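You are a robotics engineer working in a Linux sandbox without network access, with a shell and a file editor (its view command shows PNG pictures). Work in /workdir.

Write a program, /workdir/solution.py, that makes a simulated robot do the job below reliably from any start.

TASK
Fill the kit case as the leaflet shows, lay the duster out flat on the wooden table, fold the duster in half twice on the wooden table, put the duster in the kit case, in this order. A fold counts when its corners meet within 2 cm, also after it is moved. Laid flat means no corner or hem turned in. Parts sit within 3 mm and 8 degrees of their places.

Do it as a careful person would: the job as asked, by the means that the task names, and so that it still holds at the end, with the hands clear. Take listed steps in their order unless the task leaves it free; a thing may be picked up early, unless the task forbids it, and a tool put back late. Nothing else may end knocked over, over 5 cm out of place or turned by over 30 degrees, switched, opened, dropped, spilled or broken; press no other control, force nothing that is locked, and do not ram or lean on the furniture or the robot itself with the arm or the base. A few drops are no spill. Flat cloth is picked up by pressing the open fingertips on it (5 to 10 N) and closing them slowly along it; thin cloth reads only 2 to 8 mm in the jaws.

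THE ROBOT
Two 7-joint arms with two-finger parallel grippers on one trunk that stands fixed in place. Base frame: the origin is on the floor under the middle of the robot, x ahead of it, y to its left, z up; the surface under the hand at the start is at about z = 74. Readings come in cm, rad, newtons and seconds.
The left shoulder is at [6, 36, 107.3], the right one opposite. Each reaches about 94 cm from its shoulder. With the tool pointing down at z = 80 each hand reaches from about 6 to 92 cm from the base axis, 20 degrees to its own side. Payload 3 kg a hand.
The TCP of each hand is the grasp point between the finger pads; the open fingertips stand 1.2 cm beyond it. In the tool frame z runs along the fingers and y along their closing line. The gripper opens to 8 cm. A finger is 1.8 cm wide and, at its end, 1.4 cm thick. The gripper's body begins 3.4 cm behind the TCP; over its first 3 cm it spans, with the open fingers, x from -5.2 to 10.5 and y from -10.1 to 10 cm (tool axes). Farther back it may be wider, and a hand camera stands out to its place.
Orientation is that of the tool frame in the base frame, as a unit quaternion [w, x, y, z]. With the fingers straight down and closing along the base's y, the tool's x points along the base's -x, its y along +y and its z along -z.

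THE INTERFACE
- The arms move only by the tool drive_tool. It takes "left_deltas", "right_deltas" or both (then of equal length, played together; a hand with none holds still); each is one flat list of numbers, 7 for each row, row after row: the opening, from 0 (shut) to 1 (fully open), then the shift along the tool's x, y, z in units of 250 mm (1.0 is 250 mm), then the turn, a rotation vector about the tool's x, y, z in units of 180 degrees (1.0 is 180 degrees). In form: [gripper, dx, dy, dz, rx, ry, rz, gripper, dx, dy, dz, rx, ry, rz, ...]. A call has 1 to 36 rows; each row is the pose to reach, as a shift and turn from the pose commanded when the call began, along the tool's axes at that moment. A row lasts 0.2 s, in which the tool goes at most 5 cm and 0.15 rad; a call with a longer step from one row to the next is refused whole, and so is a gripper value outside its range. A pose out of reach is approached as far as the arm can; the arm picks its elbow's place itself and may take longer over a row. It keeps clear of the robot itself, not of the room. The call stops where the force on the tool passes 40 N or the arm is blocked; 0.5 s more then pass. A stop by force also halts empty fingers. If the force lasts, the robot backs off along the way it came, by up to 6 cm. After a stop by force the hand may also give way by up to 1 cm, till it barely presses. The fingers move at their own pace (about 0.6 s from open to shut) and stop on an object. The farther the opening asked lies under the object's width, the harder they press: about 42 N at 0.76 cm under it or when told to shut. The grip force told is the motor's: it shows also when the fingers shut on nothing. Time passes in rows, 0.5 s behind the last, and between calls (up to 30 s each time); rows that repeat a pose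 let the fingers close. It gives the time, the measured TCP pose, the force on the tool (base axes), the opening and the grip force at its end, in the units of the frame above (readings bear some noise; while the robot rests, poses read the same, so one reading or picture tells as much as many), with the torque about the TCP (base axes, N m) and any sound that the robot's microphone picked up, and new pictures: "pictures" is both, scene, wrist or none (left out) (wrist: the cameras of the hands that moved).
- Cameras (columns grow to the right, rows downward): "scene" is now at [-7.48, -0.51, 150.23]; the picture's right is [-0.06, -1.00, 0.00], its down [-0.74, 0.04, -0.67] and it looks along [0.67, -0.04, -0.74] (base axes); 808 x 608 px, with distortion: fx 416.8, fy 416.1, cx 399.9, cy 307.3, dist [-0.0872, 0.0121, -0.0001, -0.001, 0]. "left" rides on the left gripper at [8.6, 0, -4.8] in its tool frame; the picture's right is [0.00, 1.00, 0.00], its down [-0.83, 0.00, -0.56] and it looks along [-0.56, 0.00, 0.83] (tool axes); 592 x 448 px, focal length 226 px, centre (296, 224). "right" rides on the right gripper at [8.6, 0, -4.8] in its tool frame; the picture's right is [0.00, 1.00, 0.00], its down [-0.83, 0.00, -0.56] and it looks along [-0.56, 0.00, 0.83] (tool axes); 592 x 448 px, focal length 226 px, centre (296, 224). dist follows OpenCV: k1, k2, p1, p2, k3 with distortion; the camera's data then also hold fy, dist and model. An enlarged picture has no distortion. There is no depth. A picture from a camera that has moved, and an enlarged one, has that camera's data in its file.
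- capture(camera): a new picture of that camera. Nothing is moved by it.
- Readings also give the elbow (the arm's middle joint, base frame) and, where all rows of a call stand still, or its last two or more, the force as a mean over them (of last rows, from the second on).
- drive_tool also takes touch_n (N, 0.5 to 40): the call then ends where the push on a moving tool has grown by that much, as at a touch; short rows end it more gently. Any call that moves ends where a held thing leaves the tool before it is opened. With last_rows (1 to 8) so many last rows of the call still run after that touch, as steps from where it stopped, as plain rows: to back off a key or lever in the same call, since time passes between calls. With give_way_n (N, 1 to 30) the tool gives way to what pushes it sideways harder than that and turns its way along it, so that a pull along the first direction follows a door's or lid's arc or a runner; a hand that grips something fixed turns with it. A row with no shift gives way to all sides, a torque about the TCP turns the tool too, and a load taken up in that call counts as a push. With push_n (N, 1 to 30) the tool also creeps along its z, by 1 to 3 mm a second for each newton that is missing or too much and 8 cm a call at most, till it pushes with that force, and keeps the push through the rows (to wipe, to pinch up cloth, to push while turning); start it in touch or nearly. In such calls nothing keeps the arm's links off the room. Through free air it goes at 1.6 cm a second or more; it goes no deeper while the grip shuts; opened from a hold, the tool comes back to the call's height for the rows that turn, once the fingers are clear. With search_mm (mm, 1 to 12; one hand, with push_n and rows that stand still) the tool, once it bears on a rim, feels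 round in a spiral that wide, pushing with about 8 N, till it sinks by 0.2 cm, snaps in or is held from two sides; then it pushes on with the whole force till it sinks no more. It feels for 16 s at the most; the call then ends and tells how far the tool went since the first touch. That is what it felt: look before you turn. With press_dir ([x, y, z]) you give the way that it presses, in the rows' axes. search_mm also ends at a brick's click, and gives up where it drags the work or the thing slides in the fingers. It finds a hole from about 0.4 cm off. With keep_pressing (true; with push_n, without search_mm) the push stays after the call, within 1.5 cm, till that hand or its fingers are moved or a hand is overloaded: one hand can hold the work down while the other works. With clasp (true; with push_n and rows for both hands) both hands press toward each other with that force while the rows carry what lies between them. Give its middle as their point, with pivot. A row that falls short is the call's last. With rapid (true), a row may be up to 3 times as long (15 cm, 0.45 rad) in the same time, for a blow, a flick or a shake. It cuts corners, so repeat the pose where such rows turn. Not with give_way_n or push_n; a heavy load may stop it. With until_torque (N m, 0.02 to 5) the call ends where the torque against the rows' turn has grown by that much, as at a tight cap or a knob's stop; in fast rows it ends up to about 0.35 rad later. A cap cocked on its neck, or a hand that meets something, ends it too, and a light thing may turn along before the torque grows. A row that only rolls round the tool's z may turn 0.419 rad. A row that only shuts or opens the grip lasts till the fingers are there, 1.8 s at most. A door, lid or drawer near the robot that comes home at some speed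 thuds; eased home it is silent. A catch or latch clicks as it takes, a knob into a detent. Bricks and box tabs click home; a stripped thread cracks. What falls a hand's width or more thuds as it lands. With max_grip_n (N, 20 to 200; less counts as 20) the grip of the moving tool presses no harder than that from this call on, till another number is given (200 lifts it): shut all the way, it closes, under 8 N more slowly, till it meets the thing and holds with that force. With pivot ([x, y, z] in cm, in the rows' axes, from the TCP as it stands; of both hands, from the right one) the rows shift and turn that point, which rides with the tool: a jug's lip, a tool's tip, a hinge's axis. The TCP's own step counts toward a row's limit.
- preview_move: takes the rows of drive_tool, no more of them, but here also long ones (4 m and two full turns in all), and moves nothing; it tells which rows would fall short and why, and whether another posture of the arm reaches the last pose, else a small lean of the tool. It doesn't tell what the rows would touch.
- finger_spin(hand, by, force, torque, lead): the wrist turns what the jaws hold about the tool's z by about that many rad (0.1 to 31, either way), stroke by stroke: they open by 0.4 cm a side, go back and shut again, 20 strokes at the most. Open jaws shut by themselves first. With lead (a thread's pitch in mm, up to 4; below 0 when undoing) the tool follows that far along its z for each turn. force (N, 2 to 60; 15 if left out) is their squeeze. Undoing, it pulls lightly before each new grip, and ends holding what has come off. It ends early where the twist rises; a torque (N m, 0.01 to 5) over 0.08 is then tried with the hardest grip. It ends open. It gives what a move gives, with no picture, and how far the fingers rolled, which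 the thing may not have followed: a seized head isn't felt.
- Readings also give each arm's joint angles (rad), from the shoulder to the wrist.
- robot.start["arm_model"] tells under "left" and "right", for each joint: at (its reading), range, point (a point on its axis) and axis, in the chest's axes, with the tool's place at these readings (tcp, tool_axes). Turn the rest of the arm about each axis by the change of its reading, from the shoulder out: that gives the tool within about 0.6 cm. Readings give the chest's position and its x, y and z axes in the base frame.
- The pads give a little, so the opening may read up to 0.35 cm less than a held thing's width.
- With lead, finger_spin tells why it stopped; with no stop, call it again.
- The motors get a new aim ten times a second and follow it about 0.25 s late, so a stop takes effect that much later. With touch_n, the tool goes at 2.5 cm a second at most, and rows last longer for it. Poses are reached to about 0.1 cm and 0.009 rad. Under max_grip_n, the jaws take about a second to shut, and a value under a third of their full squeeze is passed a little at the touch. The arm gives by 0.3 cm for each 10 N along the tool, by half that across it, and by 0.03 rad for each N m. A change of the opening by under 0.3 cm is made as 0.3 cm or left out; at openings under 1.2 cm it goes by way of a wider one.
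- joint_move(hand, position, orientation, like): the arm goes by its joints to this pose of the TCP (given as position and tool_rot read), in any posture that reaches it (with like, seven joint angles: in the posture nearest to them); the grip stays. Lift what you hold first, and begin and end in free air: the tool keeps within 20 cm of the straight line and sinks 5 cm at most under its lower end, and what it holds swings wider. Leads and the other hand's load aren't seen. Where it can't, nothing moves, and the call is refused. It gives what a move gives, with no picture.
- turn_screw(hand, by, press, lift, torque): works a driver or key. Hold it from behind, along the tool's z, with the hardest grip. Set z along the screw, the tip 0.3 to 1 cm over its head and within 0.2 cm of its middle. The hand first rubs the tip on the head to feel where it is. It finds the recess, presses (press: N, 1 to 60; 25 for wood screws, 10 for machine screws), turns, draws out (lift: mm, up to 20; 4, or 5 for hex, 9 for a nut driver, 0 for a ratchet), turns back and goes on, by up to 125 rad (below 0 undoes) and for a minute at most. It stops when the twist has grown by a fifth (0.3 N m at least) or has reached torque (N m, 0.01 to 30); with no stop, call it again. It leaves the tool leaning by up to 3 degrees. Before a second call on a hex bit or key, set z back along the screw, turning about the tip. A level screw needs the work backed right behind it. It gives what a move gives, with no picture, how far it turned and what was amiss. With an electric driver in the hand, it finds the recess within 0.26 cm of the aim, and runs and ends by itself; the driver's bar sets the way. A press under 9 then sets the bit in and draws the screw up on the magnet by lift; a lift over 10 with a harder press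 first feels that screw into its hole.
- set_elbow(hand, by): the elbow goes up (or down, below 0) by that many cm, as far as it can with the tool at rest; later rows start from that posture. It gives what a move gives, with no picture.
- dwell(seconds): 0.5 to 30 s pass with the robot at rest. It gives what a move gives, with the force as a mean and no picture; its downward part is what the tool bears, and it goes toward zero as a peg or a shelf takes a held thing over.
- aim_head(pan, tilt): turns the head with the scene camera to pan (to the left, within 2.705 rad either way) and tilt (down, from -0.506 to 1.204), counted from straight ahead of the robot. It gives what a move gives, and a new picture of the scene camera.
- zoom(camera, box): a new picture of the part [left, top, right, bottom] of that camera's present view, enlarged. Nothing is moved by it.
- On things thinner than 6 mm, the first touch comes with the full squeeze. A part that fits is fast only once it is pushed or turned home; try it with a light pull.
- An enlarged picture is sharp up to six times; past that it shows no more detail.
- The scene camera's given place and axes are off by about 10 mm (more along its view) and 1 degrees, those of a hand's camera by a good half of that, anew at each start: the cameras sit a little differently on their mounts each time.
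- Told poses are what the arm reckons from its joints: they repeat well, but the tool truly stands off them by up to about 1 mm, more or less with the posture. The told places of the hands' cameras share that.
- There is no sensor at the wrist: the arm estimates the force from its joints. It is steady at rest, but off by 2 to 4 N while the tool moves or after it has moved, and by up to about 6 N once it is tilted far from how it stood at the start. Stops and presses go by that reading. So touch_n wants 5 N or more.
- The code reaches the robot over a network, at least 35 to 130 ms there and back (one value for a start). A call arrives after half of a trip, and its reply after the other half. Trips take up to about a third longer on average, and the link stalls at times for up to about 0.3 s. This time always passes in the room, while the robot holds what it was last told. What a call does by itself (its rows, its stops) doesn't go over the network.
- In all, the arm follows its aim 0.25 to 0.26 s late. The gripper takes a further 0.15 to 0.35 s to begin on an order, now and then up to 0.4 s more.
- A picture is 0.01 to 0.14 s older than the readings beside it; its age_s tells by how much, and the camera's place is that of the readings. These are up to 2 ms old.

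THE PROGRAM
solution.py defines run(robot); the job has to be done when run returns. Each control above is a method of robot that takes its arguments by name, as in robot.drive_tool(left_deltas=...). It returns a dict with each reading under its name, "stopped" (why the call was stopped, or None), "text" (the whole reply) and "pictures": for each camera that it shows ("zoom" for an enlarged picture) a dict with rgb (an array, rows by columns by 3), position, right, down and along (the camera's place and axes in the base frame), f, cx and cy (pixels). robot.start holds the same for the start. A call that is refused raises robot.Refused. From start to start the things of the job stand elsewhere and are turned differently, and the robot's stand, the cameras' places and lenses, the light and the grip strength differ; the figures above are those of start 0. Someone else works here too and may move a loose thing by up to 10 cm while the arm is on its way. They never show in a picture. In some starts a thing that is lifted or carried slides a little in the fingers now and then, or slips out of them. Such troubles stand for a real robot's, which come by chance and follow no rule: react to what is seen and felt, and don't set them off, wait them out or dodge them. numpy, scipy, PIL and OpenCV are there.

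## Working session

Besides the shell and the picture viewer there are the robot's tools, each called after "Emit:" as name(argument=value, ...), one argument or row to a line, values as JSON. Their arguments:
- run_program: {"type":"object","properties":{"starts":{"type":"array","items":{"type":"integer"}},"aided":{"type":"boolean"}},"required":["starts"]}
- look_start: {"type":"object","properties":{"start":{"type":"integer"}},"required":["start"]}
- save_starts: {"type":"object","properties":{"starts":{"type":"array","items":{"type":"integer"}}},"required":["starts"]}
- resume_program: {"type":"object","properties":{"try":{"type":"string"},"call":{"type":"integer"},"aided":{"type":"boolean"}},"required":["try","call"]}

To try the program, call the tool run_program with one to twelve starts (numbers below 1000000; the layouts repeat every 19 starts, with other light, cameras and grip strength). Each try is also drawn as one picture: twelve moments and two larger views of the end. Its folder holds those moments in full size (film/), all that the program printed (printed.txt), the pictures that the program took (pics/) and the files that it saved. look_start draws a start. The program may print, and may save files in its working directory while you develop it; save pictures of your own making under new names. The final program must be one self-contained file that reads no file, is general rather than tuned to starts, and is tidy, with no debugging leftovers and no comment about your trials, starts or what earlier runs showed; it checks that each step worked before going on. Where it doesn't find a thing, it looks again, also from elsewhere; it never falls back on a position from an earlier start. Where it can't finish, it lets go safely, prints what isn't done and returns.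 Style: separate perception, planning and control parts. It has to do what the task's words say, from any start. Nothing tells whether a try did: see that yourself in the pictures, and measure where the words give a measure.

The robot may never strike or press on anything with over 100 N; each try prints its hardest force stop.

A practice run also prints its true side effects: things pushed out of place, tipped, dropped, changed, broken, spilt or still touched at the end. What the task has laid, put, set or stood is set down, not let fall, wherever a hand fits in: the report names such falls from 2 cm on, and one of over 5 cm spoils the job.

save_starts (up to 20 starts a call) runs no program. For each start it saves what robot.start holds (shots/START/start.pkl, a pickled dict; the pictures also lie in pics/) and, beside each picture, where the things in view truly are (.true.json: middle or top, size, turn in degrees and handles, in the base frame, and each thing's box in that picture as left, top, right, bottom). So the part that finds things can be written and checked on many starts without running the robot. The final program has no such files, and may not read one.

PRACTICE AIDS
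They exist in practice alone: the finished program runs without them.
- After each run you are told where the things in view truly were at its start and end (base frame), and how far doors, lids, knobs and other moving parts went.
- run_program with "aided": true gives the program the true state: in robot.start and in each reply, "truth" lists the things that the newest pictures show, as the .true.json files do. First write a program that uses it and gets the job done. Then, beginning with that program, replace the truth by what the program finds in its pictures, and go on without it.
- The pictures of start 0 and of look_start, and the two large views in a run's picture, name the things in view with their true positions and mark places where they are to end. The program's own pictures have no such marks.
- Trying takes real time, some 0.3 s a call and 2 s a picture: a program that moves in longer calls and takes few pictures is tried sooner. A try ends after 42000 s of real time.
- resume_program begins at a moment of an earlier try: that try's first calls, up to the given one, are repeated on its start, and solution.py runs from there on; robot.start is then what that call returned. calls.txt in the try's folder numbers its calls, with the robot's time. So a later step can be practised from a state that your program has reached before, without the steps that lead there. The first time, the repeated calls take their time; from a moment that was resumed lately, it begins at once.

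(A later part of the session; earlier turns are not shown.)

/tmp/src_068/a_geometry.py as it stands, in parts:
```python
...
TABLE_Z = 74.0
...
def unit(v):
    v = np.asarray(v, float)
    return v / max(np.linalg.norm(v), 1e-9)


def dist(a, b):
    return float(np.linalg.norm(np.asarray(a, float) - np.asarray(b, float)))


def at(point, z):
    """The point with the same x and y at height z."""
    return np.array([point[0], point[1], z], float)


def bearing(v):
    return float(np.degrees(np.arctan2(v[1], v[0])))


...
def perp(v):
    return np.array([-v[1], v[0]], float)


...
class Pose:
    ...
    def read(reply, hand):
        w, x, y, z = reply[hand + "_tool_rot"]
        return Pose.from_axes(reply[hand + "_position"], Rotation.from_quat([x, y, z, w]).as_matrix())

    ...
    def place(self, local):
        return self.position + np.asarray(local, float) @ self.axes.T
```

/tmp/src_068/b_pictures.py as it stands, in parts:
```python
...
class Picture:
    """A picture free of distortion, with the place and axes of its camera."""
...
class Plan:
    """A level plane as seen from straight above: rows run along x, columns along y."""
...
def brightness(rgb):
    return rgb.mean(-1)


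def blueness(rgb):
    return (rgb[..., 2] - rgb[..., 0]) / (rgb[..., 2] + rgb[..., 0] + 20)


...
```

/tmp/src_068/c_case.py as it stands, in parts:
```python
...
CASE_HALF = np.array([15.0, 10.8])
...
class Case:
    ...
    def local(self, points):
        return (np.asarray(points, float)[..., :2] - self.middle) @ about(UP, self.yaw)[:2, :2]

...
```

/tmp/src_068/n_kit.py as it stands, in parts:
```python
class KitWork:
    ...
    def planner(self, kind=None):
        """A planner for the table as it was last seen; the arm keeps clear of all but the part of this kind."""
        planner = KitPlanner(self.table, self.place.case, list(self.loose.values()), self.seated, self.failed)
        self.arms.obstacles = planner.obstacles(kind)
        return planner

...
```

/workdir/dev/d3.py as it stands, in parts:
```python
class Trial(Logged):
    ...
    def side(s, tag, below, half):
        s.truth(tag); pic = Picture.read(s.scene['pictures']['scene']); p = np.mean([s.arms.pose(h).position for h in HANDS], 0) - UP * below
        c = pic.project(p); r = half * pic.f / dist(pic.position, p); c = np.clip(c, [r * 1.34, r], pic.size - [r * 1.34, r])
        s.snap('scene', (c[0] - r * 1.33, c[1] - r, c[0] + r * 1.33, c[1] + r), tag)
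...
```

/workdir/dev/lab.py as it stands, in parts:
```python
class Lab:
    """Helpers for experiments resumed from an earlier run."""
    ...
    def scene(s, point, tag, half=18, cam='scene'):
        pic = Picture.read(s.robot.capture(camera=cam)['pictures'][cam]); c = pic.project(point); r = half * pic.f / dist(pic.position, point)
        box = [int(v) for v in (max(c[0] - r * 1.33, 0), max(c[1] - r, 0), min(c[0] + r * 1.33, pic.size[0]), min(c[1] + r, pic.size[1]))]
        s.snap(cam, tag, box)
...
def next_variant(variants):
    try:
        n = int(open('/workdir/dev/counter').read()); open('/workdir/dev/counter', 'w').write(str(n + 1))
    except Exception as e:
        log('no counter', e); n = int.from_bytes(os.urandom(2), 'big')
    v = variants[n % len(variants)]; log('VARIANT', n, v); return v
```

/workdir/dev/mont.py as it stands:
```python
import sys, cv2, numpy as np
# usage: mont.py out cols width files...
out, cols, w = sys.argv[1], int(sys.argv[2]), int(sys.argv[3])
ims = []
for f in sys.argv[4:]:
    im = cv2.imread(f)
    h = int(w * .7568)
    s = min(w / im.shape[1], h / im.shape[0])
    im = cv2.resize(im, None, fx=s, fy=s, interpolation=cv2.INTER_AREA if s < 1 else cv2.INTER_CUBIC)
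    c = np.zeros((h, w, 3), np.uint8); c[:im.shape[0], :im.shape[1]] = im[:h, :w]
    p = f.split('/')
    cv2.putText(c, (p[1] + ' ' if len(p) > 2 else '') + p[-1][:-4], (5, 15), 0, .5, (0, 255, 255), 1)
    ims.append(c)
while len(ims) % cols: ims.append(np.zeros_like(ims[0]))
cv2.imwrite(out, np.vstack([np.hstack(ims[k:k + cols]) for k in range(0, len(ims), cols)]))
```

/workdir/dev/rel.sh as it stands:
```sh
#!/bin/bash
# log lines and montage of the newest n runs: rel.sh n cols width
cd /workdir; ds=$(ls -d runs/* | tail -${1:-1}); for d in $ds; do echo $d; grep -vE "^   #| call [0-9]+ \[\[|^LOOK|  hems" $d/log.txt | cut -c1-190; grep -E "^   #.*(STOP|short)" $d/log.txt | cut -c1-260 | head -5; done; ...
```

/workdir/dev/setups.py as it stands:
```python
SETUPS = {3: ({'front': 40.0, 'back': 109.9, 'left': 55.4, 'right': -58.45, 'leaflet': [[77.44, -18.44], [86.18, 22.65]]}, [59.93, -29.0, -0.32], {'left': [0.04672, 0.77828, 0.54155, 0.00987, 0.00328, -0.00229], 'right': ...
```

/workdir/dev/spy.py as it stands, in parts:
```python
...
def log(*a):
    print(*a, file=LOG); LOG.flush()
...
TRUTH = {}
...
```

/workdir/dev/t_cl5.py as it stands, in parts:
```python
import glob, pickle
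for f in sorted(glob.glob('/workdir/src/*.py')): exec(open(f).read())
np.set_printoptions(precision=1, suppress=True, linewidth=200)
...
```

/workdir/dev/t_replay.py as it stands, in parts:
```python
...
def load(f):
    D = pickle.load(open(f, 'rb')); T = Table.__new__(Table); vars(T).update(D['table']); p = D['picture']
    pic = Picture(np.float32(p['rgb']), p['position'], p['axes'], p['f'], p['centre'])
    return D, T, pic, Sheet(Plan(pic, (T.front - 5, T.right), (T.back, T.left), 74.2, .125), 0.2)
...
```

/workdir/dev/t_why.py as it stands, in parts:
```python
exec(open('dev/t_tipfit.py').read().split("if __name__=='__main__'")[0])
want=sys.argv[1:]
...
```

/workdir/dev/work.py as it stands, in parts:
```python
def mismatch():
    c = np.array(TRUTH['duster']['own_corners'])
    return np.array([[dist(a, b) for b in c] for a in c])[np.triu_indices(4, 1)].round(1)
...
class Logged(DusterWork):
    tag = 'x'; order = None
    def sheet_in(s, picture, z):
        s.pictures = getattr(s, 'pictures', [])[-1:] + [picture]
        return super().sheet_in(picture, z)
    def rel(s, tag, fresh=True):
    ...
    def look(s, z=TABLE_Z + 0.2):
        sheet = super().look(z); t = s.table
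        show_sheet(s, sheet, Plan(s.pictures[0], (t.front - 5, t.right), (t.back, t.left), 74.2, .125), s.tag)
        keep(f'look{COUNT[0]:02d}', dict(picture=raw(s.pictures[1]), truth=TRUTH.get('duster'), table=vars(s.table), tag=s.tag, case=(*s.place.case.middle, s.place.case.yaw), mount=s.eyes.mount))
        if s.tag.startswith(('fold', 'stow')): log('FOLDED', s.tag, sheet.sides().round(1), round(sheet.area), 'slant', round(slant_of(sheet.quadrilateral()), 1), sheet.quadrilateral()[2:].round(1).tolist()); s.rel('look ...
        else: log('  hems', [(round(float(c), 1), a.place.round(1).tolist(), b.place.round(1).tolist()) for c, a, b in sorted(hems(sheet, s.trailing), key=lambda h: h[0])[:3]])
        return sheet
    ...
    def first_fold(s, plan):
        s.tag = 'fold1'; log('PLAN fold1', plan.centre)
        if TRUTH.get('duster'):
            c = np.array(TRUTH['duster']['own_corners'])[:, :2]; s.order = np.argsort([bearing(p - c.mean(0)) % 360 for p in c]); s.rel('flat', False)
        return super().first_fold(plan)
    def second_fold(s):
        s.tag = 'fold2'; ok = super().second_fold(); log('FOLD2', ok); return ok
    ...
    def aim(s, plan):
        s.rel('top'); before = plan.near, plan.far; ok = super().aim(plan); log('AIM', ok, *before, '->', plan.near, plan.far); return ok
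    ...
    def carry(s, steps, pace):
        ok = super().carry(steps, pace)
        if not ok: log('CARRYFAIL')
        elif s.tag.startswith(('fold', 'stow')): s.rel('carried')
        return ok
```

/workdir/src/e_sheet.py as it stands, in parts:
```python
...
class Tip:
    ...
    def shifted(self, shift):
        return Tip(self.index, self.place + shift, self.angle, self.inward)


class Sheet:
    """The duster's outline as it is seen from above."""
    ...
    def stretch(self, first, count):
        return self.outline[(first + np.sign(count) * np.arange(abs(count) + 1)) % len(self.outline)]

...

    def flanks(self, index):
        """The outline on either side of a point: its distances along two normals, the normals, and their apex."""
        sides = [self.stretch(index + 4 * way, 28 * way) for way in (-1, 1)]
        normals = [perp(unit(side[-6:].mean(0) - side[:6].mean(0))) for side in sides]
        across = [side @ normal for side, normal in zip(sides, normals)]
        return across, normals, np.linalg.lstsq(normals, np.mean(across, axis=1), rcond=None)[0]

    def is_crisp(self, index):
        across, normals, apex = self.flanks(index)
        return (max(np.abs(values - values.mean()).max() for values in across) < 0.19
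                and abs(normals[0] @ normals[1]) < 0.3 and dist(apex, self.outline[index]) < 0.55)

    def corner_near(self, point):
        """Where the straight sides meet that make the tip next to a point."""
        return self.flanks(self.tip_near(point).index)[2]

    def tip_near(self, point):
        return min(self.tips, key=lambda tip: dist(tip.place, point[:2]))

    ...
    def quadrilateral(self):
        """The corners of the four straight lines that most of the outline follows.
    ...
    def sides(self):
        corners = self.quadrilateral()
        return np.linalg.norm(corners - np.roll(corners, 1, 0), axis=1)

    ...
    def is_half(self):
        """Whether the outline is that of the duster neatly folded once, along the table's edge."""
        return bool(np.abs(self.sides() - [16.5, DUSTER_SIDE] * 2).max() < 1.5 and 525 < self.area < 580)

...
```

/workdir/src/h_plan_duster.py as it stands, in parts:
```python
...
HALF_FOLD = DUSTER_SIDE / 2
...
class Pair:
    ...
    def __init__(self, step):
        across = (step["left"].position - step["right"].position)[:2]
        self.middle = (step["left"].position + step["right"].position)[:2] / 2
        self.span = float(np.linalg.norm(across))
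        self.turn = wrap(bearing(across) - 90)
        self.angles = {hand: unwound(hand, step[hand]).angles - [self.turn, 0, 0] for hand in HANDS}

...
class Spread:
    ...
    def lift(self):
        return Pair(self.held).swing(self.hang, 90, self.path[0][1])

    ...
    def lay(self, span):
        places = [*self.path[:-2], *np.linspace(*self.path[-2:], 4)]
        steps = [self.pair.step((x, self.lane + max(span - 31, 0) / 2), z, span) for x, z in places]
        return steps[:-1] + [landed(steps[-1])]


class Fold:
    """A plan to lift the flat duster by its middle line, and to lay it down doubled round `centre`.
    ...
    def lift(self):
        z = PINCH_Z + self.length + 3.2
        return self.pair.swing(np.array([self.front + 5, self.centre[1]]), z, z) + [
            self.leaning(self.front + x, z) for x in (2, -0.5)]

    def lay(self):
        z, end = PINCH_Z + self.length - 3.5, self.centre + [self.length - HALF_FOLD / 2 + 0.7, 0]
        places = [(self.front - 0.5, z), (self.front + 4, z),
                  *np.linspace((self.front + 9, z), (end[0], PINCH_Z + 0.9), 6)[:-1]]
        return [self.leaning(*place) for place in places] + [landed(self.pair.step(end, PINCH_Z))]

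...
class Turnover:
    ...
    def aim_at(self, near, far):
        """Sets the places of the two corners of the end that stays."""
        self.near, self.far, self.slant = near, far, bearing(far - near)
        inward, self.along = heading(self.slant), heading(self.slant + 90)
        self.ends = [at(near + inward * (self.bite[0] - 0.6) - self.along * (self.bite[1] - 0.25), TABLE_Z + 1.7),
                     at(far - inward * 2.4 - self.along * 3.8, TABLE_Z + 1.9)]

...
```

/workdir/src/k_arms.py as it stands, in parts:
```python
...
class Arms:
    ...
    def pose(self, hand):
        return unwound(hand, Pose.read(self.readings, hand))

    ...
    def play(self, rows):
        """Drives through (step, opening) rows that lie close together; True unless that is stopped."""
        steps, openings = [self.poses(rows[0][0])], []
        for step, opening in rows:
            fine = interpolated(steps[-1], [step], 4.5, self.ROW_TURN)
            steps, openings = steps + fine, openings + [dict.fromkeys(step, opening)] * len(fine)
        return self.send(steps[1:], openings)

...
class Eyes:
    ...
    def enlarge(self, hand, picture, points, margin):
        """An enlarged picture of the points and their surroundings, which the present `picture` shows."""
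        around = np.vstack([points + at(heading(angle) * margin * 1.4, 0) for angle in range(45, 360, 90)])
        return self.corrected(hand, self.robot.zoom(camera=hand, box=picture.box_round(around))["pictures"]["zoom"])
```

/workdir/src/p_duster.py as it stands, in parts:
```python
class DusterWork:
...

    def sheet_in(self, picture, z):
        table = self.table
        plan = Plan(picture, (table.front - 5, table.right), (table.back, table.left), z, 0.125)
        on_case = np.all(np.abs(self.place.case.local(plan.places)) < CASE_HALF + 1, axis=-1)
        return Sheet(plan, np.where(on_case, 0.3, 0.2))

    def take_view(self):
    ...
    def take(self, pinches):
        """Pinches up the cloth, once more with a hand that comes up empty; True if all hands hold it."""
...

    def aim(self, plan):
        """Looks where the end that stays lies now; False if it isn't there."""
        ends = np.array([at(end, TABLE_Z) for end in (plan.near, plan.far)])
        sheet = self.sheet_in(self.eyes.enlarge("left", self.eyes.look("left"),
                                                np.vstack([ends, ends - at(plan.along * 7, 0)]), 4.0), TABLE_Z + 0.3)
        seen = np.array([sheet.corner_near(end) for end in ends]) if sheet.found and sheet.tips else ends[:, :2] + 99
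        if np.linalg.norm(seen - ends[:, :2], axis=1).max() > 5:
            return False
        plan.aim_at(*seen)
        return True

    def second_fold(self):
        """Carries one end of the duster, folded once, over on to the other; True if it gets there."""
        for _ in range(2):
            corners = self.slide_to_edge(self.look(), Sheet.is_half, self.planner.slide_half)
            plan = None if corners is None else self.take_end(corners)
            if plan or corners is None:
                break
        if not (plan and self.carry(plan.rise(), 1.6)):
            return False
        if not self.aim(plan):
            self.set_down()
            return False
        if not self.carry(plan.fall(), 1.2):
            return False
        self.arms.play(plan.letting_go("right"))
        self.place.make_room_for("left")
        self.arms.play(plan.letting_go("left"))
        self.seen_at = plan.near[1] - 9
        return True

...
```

```bash
cd /workdir; cat > dev/t_step.py <<'E'
import glob, pickle, sys
for f in sorted(glob.glob('/workdir/src/*.py')): exec(open(f).read())
np.set_printoptions(precision=1, suppress=True, linewidth=200)
def pic_of(p): return Picture(np.float32(p['rgb']), p['position'], p['axes'], p['f'], p['centre'])
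def strips(pattern='runs/06[3-8]_*/look*.pkl'):
    for f in sorted(glob.glob(pattern)):
        D = pickle.load(open(f, 'rb'))
        if D['tag'] != 'fold1' or not D['truth']: continue
        pic = pic_of(D['picture']); c = np.array(D['truth']['own_corners']); m = np.array(D['truth']['centre'])
        sheet = Sheet(Plan(pic, m[:2] - 26, m[:2] + 26, 74.2, .125), 0.2)
        order = sorted(range(4), key=lambda i: (c[i, 1] < c[:, 1].mean(), c[i, 2] * np.sign(c[i, 1] - c[:, 1].mean())))
        yield f, pic, sheet, c[order]
if __name__ == '__main__':
    tiles = []
    for f, pic, sheet, c in strips():
        if not sheet.found: continue
        q = sheet.quadrilateral(); print(f[5:], sheet.is_half(), sheet.sides(), round(sheet.area), 'L', c[1] - c[0], 'R', c[2] - c[3])
        if not sheet.is_half(): continue
        row = []
        for k, pts in ((2, c[:2]), (3, c[2:])):
            low = q[k] - [1.5, 6.5 if k == 2 else 1.5]; P = Plan(pic, low, low + 8, 74.3, .05); g = brightness(P.rgb * [0, 1, 2])
            mid = np.median(g[blueness(P.rgb) > 0.25]); im = cv2.cvtColor(np.uint8(np.clip((g / mid - 1) * 400 + 140, 0, 255)), cv2.COLOR_GRAY2BGR)[::-1, ::-1].copy()
            for p in pts: cv2.circle(im, (int(159 - (p[1] - low[1]) / .05), int(159 - (p[0] - low[0]) / .05)), 2, (0, 0, 255), -1)
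            row.append(im[:160, :160])
        t = np.hstack(row); cv2.putText(t, f[5:-4].replace('_start', ' ').replace('look', ''), (2, 12), 0, .4, (0, 255, 255)); tiles.append(t)
    tiles = tiles[-32:]; tiles += [tiles[0] * 0] * (-len(tiles) % 4)
    cv2.imwrite('v/a.png', np.vstack([np.hstack(tiles[k:k + 4]) for k in range(0, len(tiles), 4)]))
E
python3 dev/t_step.py | cut -c1-130
```

```text
065_start0/look05.pkl True [16.3 33.2 16.5 33.2] 550 L [ 1.  -0.1  0.1] R [ 0.8 -0.1  0.5]
065_start10/look14.pkl True [16.6 33.7 16.5 33.4] 560 L [ 0.8 -0.9  0.2] R [1.  0.2 0.5]
065_start3/look07.pkl False [16.2 33.3 17.8 35.3] 584 L [-3.6 -2.2  0.2] R [0.5 1.9 0.6]
065_start3/look11.pkl True [15.8 33.4 16.6 33.6] 549 L [ 0.2 -0.4  0.9] R [1.5 0.1 0.2]
065_start5/look07.pkl True [16.4 33.4 16.5 33.5] 556 L [ 0.9 -0.4  0.5] R [-0.3 -1.3  0.7]
065_start7/look06.pkl True [16.4 33.5 16.2 33.9] 556 L [-1.9 -0.6  0. ] R [0.5 1.  0.2]
065_start8/look06.pkl True [16.5 33.5 16.3 34. ] 560 L [-1.4 -0.5  0.6] R [1.  0.9 0.1]
065_start9/look12.pkl True [16.1 33.  16.5 33.7] 549 L [-0.4 -0.4  0. ] R [0.9 0.7 0.1]
066_start11/look08.pkl True [16.5 33.5 16.6 33.6] 561 L [ 1.2 -0.4  0.8] R [0.6 0.  0.3]
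066_start12/look10.pkl True [16.3 33.5 16.5 33.5] 555 L [ 0.5 -1.1  0.6] R [ 1.2 -0.3  0.6]
066_start12/look16.pkl False [16.3 33.2 17.9 35.4] 583 L [-4.5 -2.3  0. ] R [0.4 2.7 0.3]
066_start13/look08.pkl True [16.5 33.3 16.3 33.6] 554 L [0.9 0.1 0.1] R [0.8 0.6 1.2]
066_start13/look18.pkl True [16.4 33.1 16.4 33.5] 552 L [ 0.7 -0.1  0.2] R [0.7 0.4 0.2]
066_start15/look08.pkl True [16.5 33.1 16.1 33.9] 552 L [0.  0.4 0.2] R [ 0. -1.  0.]
066_start17/look11.pkl True [16.3 33.7 16.4 33.5] 555 L [-1.4  0.4  0.3] R [1.8 0.2 2.2]
066_start2/look15.pkl True [16.4 33.5 16.5 32.2] 545 L [1.3 0.2 0. ] R [2.8 5.1 1.1]
066_start3/look08.pkl True [16.6 33.5 16.5 33.5] 560 L [1.  0.  0.1] R [1.  0.4 1.2]
066_start4/look08.pkl True [16.6 33.5 16.4 33.8] 561 L [0.6 0.2 0.1] R [0.6 0.7 0.3]
066_start5/look06.pkl True [16.5 33.5 16.5 33.4] 559 L [ 0.9 -0.2  0.3] R [0.9 0.1 0. ]
066_start5/look12.pkl True [16.5 33.5 16.4 33.5] 558 L [1.1 0.4 0.6] R [1.  0.6 0.1]
066_start6/look10.pkl True [16.5 33.5 16.3 33.7] 557 L [0.6 0.2 0.5] R [0.5 0.5 0.2]
067_start1/look19.pkl True [16.4 33.  16.4 33.6] 551 L [-0.7 -0.2  0.1] R [-0.2  0.1  0.1]
067_start10/look14.pkl True [16.5 33.3 16.4 33.6] 556 L [ 0.4 -0.3  0.2] R [0.3 0.8 0.4]
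067_start2/look21.pkl True [16.4 33.1 16.3 34.1] 556 L [0.7 0.5 0.3] R [0.  0.9 0.2]
067_start3/look19.pkl True [16.4 33.5 16.5 33.6] 557 L [ 0.6 -0.8  0.6] R [ 1.1 -0.3  0.6]
067_start5/look07.pkl True [16.5 33.4 16.4 33.9] 558 L [1.6 0.6 0.5] R [1.  0.5 0.6]
067_start6/look13.pkl True [16.6 32.9 16.5 33.5] 555 L [-0.7  0.4  0. ] R [2.4 0.2 0.2]
067_start7/look06.pkl True [16.5 33.5 16.5 33.5] 559 L [ 1.2 -1.1  1.3] R [1.2 0.  0.7]
067_start8/look15.pkl False [17.  33.  14.9 33.6] 534 L [-0.3 -0.1  0. ] R [0.9 0.6 0.3]
067_start8/look23.pkl True [16.4 33.6 16.4 33.2] 555 L [0.8 0.1 0.2] R [0.6 0.  0.2]
068_start1/look06.pkl True [16.5 33.  16.5 33.6] 556 L [ 1.3 -0.7  0.8] R [ 0.7 -0.1  0.1]
068_start12/look16.pkl True [16.3 33.2 16.  34. ] 549 L [ 1.1 -1.1  0.2] R [ 0.8 -0.8  0.8]
068_start15/look18.pkl True [16.5 32.8 16.5 33.7] 553 L [ 0.6 -0.6  0.7] R [ 0.7 -0.4  0.1]
068_start2/look13.pkl True [16.3 33.3 16.5 34.6] 561 L [ 0.  -1.4  0.7] R [ 1.5 -0.9  0.7]
068_start2/look28.pkl True [16.5 33.1 16.5 33.5] 555 L [ 1.6 -0.7  0.2] R [1.  0.  0.7]
068_start5/look13.pkl True [16.6 33.3 16.5 33.5] 559 L [-1.2 -0.2  0. ] R [0.8 0.6 1.4]
068_start5/look25.pkl False [14.8 32.5 15.6 33.8] 507 L [-2.3 -0.7  0.3] R [-0.8  1.4  0.4]
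068_start6/look17.pkl True [16.5 33.  16.5 33.4] 553 L [-0.6  0.2  0.1] R [0.8 0.2 0.2]
068_start7/look21.pkl True [16.2 32.6 16.4 33.6] 546 L [0.9 0.2 0.1] R [1.  0.2 0.2]
068_start8/look09.pkl True [16.6 33.4 16.3 33.5] 555 L [-0.9 -0.6  0. ] R [-1.2  0.4  0. ]
068_start8/look16.pkl True [16.4 32.9 16.2 34. ] 549 L [ 1.1 -1.1  0.2] R [-0.9  0.8  0.5]
068_start9/look18.pkl True [16.4 33.3 16.5 33.6] 558 L [ 1.  -0.6  0.6] R [0.6 0.3 1.1]
```

View /workdir/v/a.png

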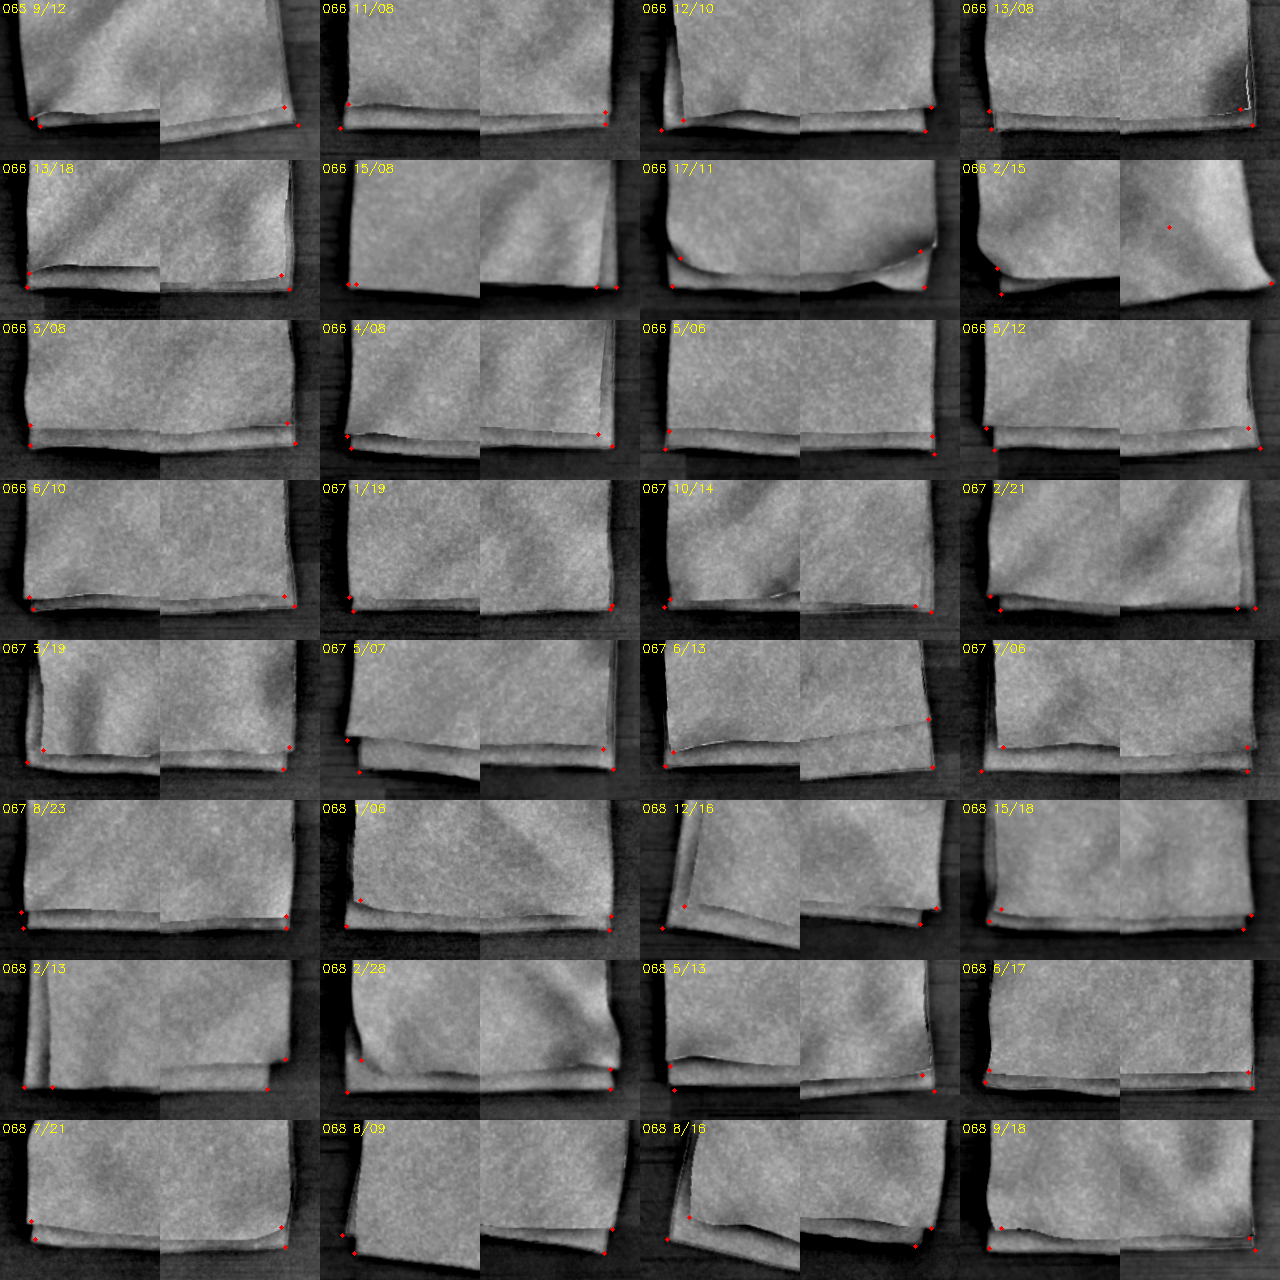

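```bash
cd /workdir; for s in 3 15 5 6; do echo $s; grep -E "^LOOK|^PLAN" runs/054_start$s/log.txt | cut -c1-75 | tail -7 | head -5; done
```

```text
3
LOOK 5 smooth t 176.3 call 105 area 1102 short 0.3 ([[44.1, 26.3, 74.1], [7
PLAN fold1 [54.    5.89]
LOOK 6 fold1 t 214.0 call 120 area 559 short 10.1 ([[46.7, 22.8, 74.4], [45
PLAN fold2 [55.    3.89]
LOOK 7 fold2 t 266.2 call 138 area 273 short 10.8 ([[48.6, 12.8, 74.1], [47
15
LOOK 4 toward t 169.2 call 91 area 1064 short 1.1 ([[55.1, -17.2, 74.1], [5
LOOK 5 smooth t 183.5 call 102 area 1095 short 0.3 ([[59.8, -17.6, 74.1], [
PLAN fold1 [43.  4.]
LOOK 6 fold1 t 229.4 call 117 area 556 short 10.1 ([[34.9, -13.0, 74.1], [3
PLAN fold2 [40.  2.]
5
PLAN fold1 [50.1  4. ]
LOOK 6 fold1 t 229.5 call 122 area 560 short 10.0 ([[45.5, 22.2, 74.1], [47
PLAN fold2 [45.1  2. ]
LOOK 7 fold2 t 279.5 call 140 area 293 short 10.5 ([[38.7, 11.3, 74.1], [38
LOOK 8 drag t 314.9 call 160 area 376 short 17.2 ([[40.4, -4.8, 74.1], [51.
6
LOOK 5 smooth t 169.6 call 105 area 1080 short 0.9 ([[78.0, 26.0, 74.1], [4
LOOK 6 smooth t 193.1 call 122 area 1100 short 0.4 ([[78.0, 26.2, 74.1], [4
PLAN fold1 [54.   5.8]
LOOK 7 fold1 t 232.1 call 137 area 557 short 10.1 ([[46.1, 23.0, 74.1], [47
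PLAN fold2 [55.   3.8]
```

```bash
cd /workdir; python3 - <<'E'
p='src/p_duster.py'; s=open(p).read()
a=s.index('    def aim(self, plan):'); b=s.index('    def second_fold(self):')
s=s[:a]+'''    def aim(self, plan):
        """Looks where the end that stays lies now; False if it isn't there."""
        end = np.array([at(corner - plan.along * back, TABLE_Z) for corner in (plan.near, plan.far) for back in (0, 8)])
        sheet = self.sheet_in(self.eyes.enlarge("left", self.eyes.look("left"), end, 4.0), TABLE_Z + 0.3,
                              lambda places: (plan.near - places) @ plan.along < 9)
        if not sheet.found:
            return False
        _, far, near, _ = sheet.quadrilateral()
        if dist(near, plan.near) > 5 or abs(dist(near, far) - HALF_FOLD) > 2:
            return False
        plan.aim_at(near, near + unit(far - near) * HALF_FOLD)
        return True

'''+s[b:]
s=s.replace('''    def sheet_in(self, picture, z):
        table = self.table
        plan = Plan(picture, (table.front - 5, table.right), (table.back, table.left), z, 0.125)
        on_case = np.all(np.abs(self.place.case.local(plan.places)) < CASE_HALF + 1, axis=-1)
        return Sheet(plan, np.where(on_case, 0.3, 0.2))
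''','''    def sheet_in(self, picture, z, counts=lambda places: True):
        """The outline at height z of that part of the duster which `counts`."""
        table = self.table
        plan = Plan(picture, (table.front - 5, table.right), (table.back, table.left), z, 0.125)
        plan.seen &= counts(plan.places)
        on_case = np.all(np.abs(self.place.case.local(plan.places)) < CASE_HALF + 1, axis=-1)
        return Sheet(plan, np.where(on_case, 0.3, 0.2))
''')
open(p,'w').write(s)
p='src/e_sheet.py'; s=open(p).read()
a=s.index('    def flanks(self, index):'); b=s.index('    def tip_near(self, point):')
s=s[:a]+'''    def is_crisp(self, index):
        sides = [self.stretch(index + 4 * way, 28 * way) for way in (-1, 1)]
        normals = [perp(unit(side[-6:].mean(0) - side[:6].mean(0))) for side in sides]
        across = [side @ normal for side, normal in zip(sides, normals)]
        apex = np.linalg.lstsq(normals, np.mean(across, axis=1), rcond=None)[0]
        return (max(np.abs(values - values.mean()).max() for values in across) < 0.19
                and abs(normals[0] @ normals[1]) < 0.3 and dist(apex, self.outline[index]) < 0.55)

'''+s[b:]
open(p,'w').write(s)
p='dev/work.py'; s=open(p).read()
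s=s.replace("def sheet_in(s, picture, z):","def sheet_in(s, picture, z, *a):").replace("return super().sheet_in(picture, z)","return super().sheet_in(picture, z, *a)")
open(p,'w').write(s)
E
grep -n "\.cut\b" src/*.py
cat > dev/c28.py <<'E'
def run(robot):
    k = int(open('/workdir/dev/which').read()); lab = Lab(robot, *SETUPS[k]); arms = lab.arms
    try:
        lean, length, up = next_variant(eval(open('/workdir/dev/variants').read()))
        Fold.LEAN = lean
        w = Logged(lab.place); lab.robot.capture(camera='scene'); c = np.array(TRUTH['duster']['own_corners']); w.seen_at = c[:, 1].mean()
        plan = w.planner.first_fold(w.look().quadrilateral(), 0.0); w.tag = 'fold1'
        w.order = np.argsort([bearing(p - c.mean(0)) % 360 for p in c])
        w.take(plan.pinches) and w.carry(plan.lift(), 2.2) and w.carry(plan.lay(), 1.6)
        lab.scene(at(plan.centre + [5, 0], 75), 'laid', 22); last = plan.lay()[-1]
        arms.play([({hand: pose.shifted([x, 0, z]) for hand, pose in last.items()}, opening)
                for x, z, opening in (*np.linspace((0, 0, 0), (length, up, 3), 7)[1:], *np.linspace((length, up, 3), (length + 1, 5, 3), 5)[1:])])
        w.seen_at = plan.centre[1]; w.look()
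    except Exception: log(traceback.format_exc()); print('crashed')
E
echo 3 > dev/which; echo 0 > dev/counter; echo "[(72,4.5,0.1),(72,4.5,1.5),(0,4.5,0.1),(72,2.5,1.0)]" > dev/variants; dev/build.sh dev/setups.py dev/lab.py dev/work.py dev/c28.py
```

```text
src/e_sheet.py:30:        self.cut = not ndimage.binary_erosion(plan.seen, iterations=3)[mask].all()
2731 solution.py
```

Emit:
resume_program(
  try="054_start3",
  call=105,
  aided=true,
)

```text
start 3: the program ran to its end; ended at 215 s after 23 calls; force stops 0; side effects: none; picture: runs/074_start3/film.png
truly, at the start (base frame, cm): contact fluid bottle middle [63.5, -51.5, 78.3], turned -150.0 degrees; swab tube middle [58.4, -43.5, 78.3], turned -45.0 degrees; polish tin middle [91.9, -31.8, 76.8], turned -74.0 degrees; dust brush middle [57.1, -49.9, 77.8], turned -62.0 degrees; cleaning cartridge middle [48.5, -53.0, 77.3], turned 149.0 degrees; duster middle [61.0, 26.1, 76.1], its own corners [[58.7, 19.7, 74.1], [49.6, 27.2, 74.1], [65.3, 23.2, 79.4], [67.6, 18.2, 74.1]], 22% lying open; wooden table top [75.0, -1.5, 74.0], turned 90.0 degrees; kit case top [55.7, -29.0, 74.4], turned 90.0 degrees; kit case middle [60.0, -29.0, 76.0], turned -90.0 degrees
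truly, at the end (base frame, cm): contact fluid bottle middle [63.5, -51.5, 78.3], turned -150.0 degrees; swab tube middle [58.4, -43.5, 78.3], turned -45.0 degrees; polish tin middle [91.9, -31.8, 76.8], turned -74.0 degrees; dust brush middle [57.1, -49.9, 77.8], turned -62.0 degrees; cleaning cartridge middle [48.5, -53.0, 77.3], turned 149.0 degrees; duster middle [54.3, 6.3, 74.2], its own corners [[47.2, 23.2, 74.4], [46.2, 23.2, 74.4], [46.1, -10.6, 74.1], [46.9, -10.3, 74.3]], 52% lying open; wooden table top [75.0, -1.5, 74.0], turned 90.0 degrees; kit case top [55.7, -29.0, 74.4], turned 90.0 degrees; kit case middle [60.0, -29.0, 76.0], turned -90.0 degrees
```

Emit:
resume_program(
  try="054_start3",
  call=105,
  aided=true,
)

```text
start 3: the program ran to its end; ended at 218 s after 23 calls; force stops 0; side effects: none; picture: runs/075_start3/film.png
truly, at the start (base frame, cm): contact fluid bottle middle [63.5, -51.5, 78.3], turned -150.0 degrees; swab tube middle [58.4, -43.5, 78.3], turned -45.0 degrees; polish tin middle [91.9, -31.8, 76.8], turned -74.0 degrees; dust brush middle [57.1, -49.9, 77.8], turned -62.0 degrees; cleaning cartridge middle [48.5, -53.0, 77.3], turned 149.0 degrees; duster middle [61.0, 26.1, 76.1], its own corners [[58.7, 19.7, 74.1], [49.6, 27.2, 74.1], [65.3, 23.2, 79.4], [67.6, 18.2, 74.1]], 22% lying open; wooden table top [75.0, -1.5, 74.0], turned 90.0 degrees; kit case top [55.7, -29.0, 74.4], turned 90.0 degrees; kit case middle [60.0, -29.0, 76.0], turned -90.0 degrees
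truly, at the end (base frame, cm): contact fluid bottle middle [63.5, -51.5, 78.3], turned -150.0 degrees; swab tube middle [58.4, -43.5, 78.3], turned -45.0 degrees; polish tin middle [91.9, -31.8, 76.8], turned -74.0 degrees; dust brush middle [57.1, -49.9, 77.8], turned -62.0 degrees; cleaning cartridge middle [48.5, -53.0, 77.3], turned 149.0 degrees; duster middle [53.9, 6.4, 74.2], its own corners [[47.1, 23.4, 74.5], [46.0, 23.3, 74.6], [45.6, -10.5, 74.1], [46.3, -10.0, 74.3]], 50% lying open; wooden table top [75.0, -1.5, 74.0], turned 90.0 degrees; kit case top [55.7, -29.0, 74.4], turned 90.0 degrees; kit case middle [60.0, -29.0, 76.0], turned -90.0 degrees
```

Emit:
resume_program(
  try="054_start3",
  call=105,
  aided=true,
)

```text
start 3: the program ran to its end; ended at 214 s after 23 calls; force stops 0; side effects: none; picture: runs/076_start3/film.png
truly, at the start (base frame, cm): contact fluid bottle middle [63.5, -51.5, 78.3], turned -150.0 degrees; swab tube middle [58.4, -43.5, 78.3], turned -45.0 degrees; polish tin middle [91.9, -31.8, 76.8], turned -74.0 degrees; dust brush middle [57.1, -49.9, 77.8], turned -62.0 degrees; cleaning cartridge middle [48.5, -53.0, 77.3], turned 149.0 degrees; duster middle [61.0, 26.1, 76.1], its own corners [[58.7, 19.7, 74.1], [49.6, 27.2, 74.1], [65.3, 23.2, 79.4], [67.6, 18.2, 74.1]], 22% lying open; wooden table top [75.0, -1.5, 74.0], turned 90.0 degrees; kit case top [55.7, -29.0, 74.4], turned 90.0 degrees; kit case middle [60.0, -29.0, 76.0], turned -90.0 degrees
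truly, at the end (base frame, cm): contact fluid bottle middle [63.5, -51.5, 78.3], turned -150.0 degrees; swab tube middle [58.4, -43.5, 78.3], turned -45.0 degrees; polish tin middle [91.9, -31.8, 76.8], turned -74.0 degrees; dust brush middle [57.1, -49.9, 77.8], turned -62.0 degrees; cleaning cartridge middle [48.5, -53.0, 77.3], turned 149.0 degrees; duster middle [54.3, 6.3, 74.2], its own corners [[46.7, 23.3, 74.3], [46.6, 23.3, 74.1], [46.3, -10.6, 74.1], [46.1, -10.2, 74.2]], 52% lying open; wooden table top [75.0, -1.5, 74.0], turned 90.0 degrees; kit case top [55.7, -29.0, 74.4], turned 90.0 degrees; kit case middle [60.0, -29.0, 76.0], turned -90.0 degrees
```

```bash
cd /workdir; dev/rel.sh 3 5 260 | grep -v PINCH; ls -l --time-style=full-iso runs/07[4-6]*/log.txt
```

```text
runs/074_start3
VARIANT 0 (72, 4.5, 0.1)
REL carried [36.4 22.9 77.2] [[0.5, 0.1, 1.2], [0.6, -33.3, 1.5], [0.2, -33.5, -0.2]] max 33.6 top 92.6 [0.28, 0.25] call 13
REL carried [45.1 23.  74.5] [[0.9, 0.0, 0.0], [1.2, -33.5, -0.2], [0.2, -33.7, -0.3]] max 33.7 top 76.1 [0.28, 0.25] call 15
FOLDED fold1 [16.6 33.7 16.4 33.5] 560 slant -0.5 [[46.3, 23.0], [45.8, -10.5]]
REL look [46.2 23.2 74.4] [[1.0, 0.0, 0.0], [0.7, -33.5, -0.1], [-0.1, -33.8, -0.3]] max 33.8 top 75.3 [8.0, 8.0] call 23
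runs/075_start3
VARIANT 1 (72, 4.5, 1.5)
REL carried [36.2 22.8 77.2] [[0.7, 0.4, 1.3], [1.1, -33.1, 1.3], [0.6, -33.5, -0.2]] max 33.9 top 92.6 [0.25, 0.29] call 13
REL carried [45.3 23.3 74.7] [[1.1, 0.1, -0.2], [0.6, -33.4, -0.4], [-0.2, -33.8, -0.6]] max 33.9 top 76.1 [0.24, 0.28] call 15
FOLDED fold1 [16.5 33.7 16.4 33.5] 560 slant -1.0 [[46.1, 23.2], [45.3, -10.3]]
REL look [46.  23.3 74.6] [[1.1, 0.1, -0.1], [0.3, -33.3, -0.3], [-0.4, -33.8, -0.5]] max 33.9 top 75.4 [7.97, 8.0] call 23
runs/076_start3
VARIANT 2 (0, 4.5, 0.1)
REL carried [39.  23.  76.1] [[-0.1, 0.1, -0.1], [0.3, -33.3, 0.0], [0.5, -33.7, -0.1]] max 33.8 top 92.8 [0.28, 0.29] call 13
REL carried [45.  23.1 74.1] [[0.0, 0.1, 0.2], [0.0, -33.4, 0.1], [0.2, -33.8, 0.0]] max 33.9 top 76.0 [0.28, 0.28] call 15
FOLDED fold1 [16.5 33.4 16.6 33.5] 560 slant -0.9 [[46.6, 23.0], [46.0, -10.5]]
REL look [46.6 23.3 74.1] [[0.1, 0.0, 0.2], [-0.5, -33.5, 0.1], [-0.3, -33.9, 0.0]] max 33.9 top 75.0 [7.97, 8.0] call 23
-rw-r--r-- 1 agent agent 2675 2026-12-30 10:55:26.780410777 +0000 runs/074_start3/log.txt
-rw-r--r-- 1 agent agent 2664 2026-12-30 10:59:01.304401143 +0000 runs/075_start3/log.txt
-rw-r--r-- 1 agent agent 2677 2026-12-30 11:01:57.152393246 +0000 runs/076_start3/log.txt
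```

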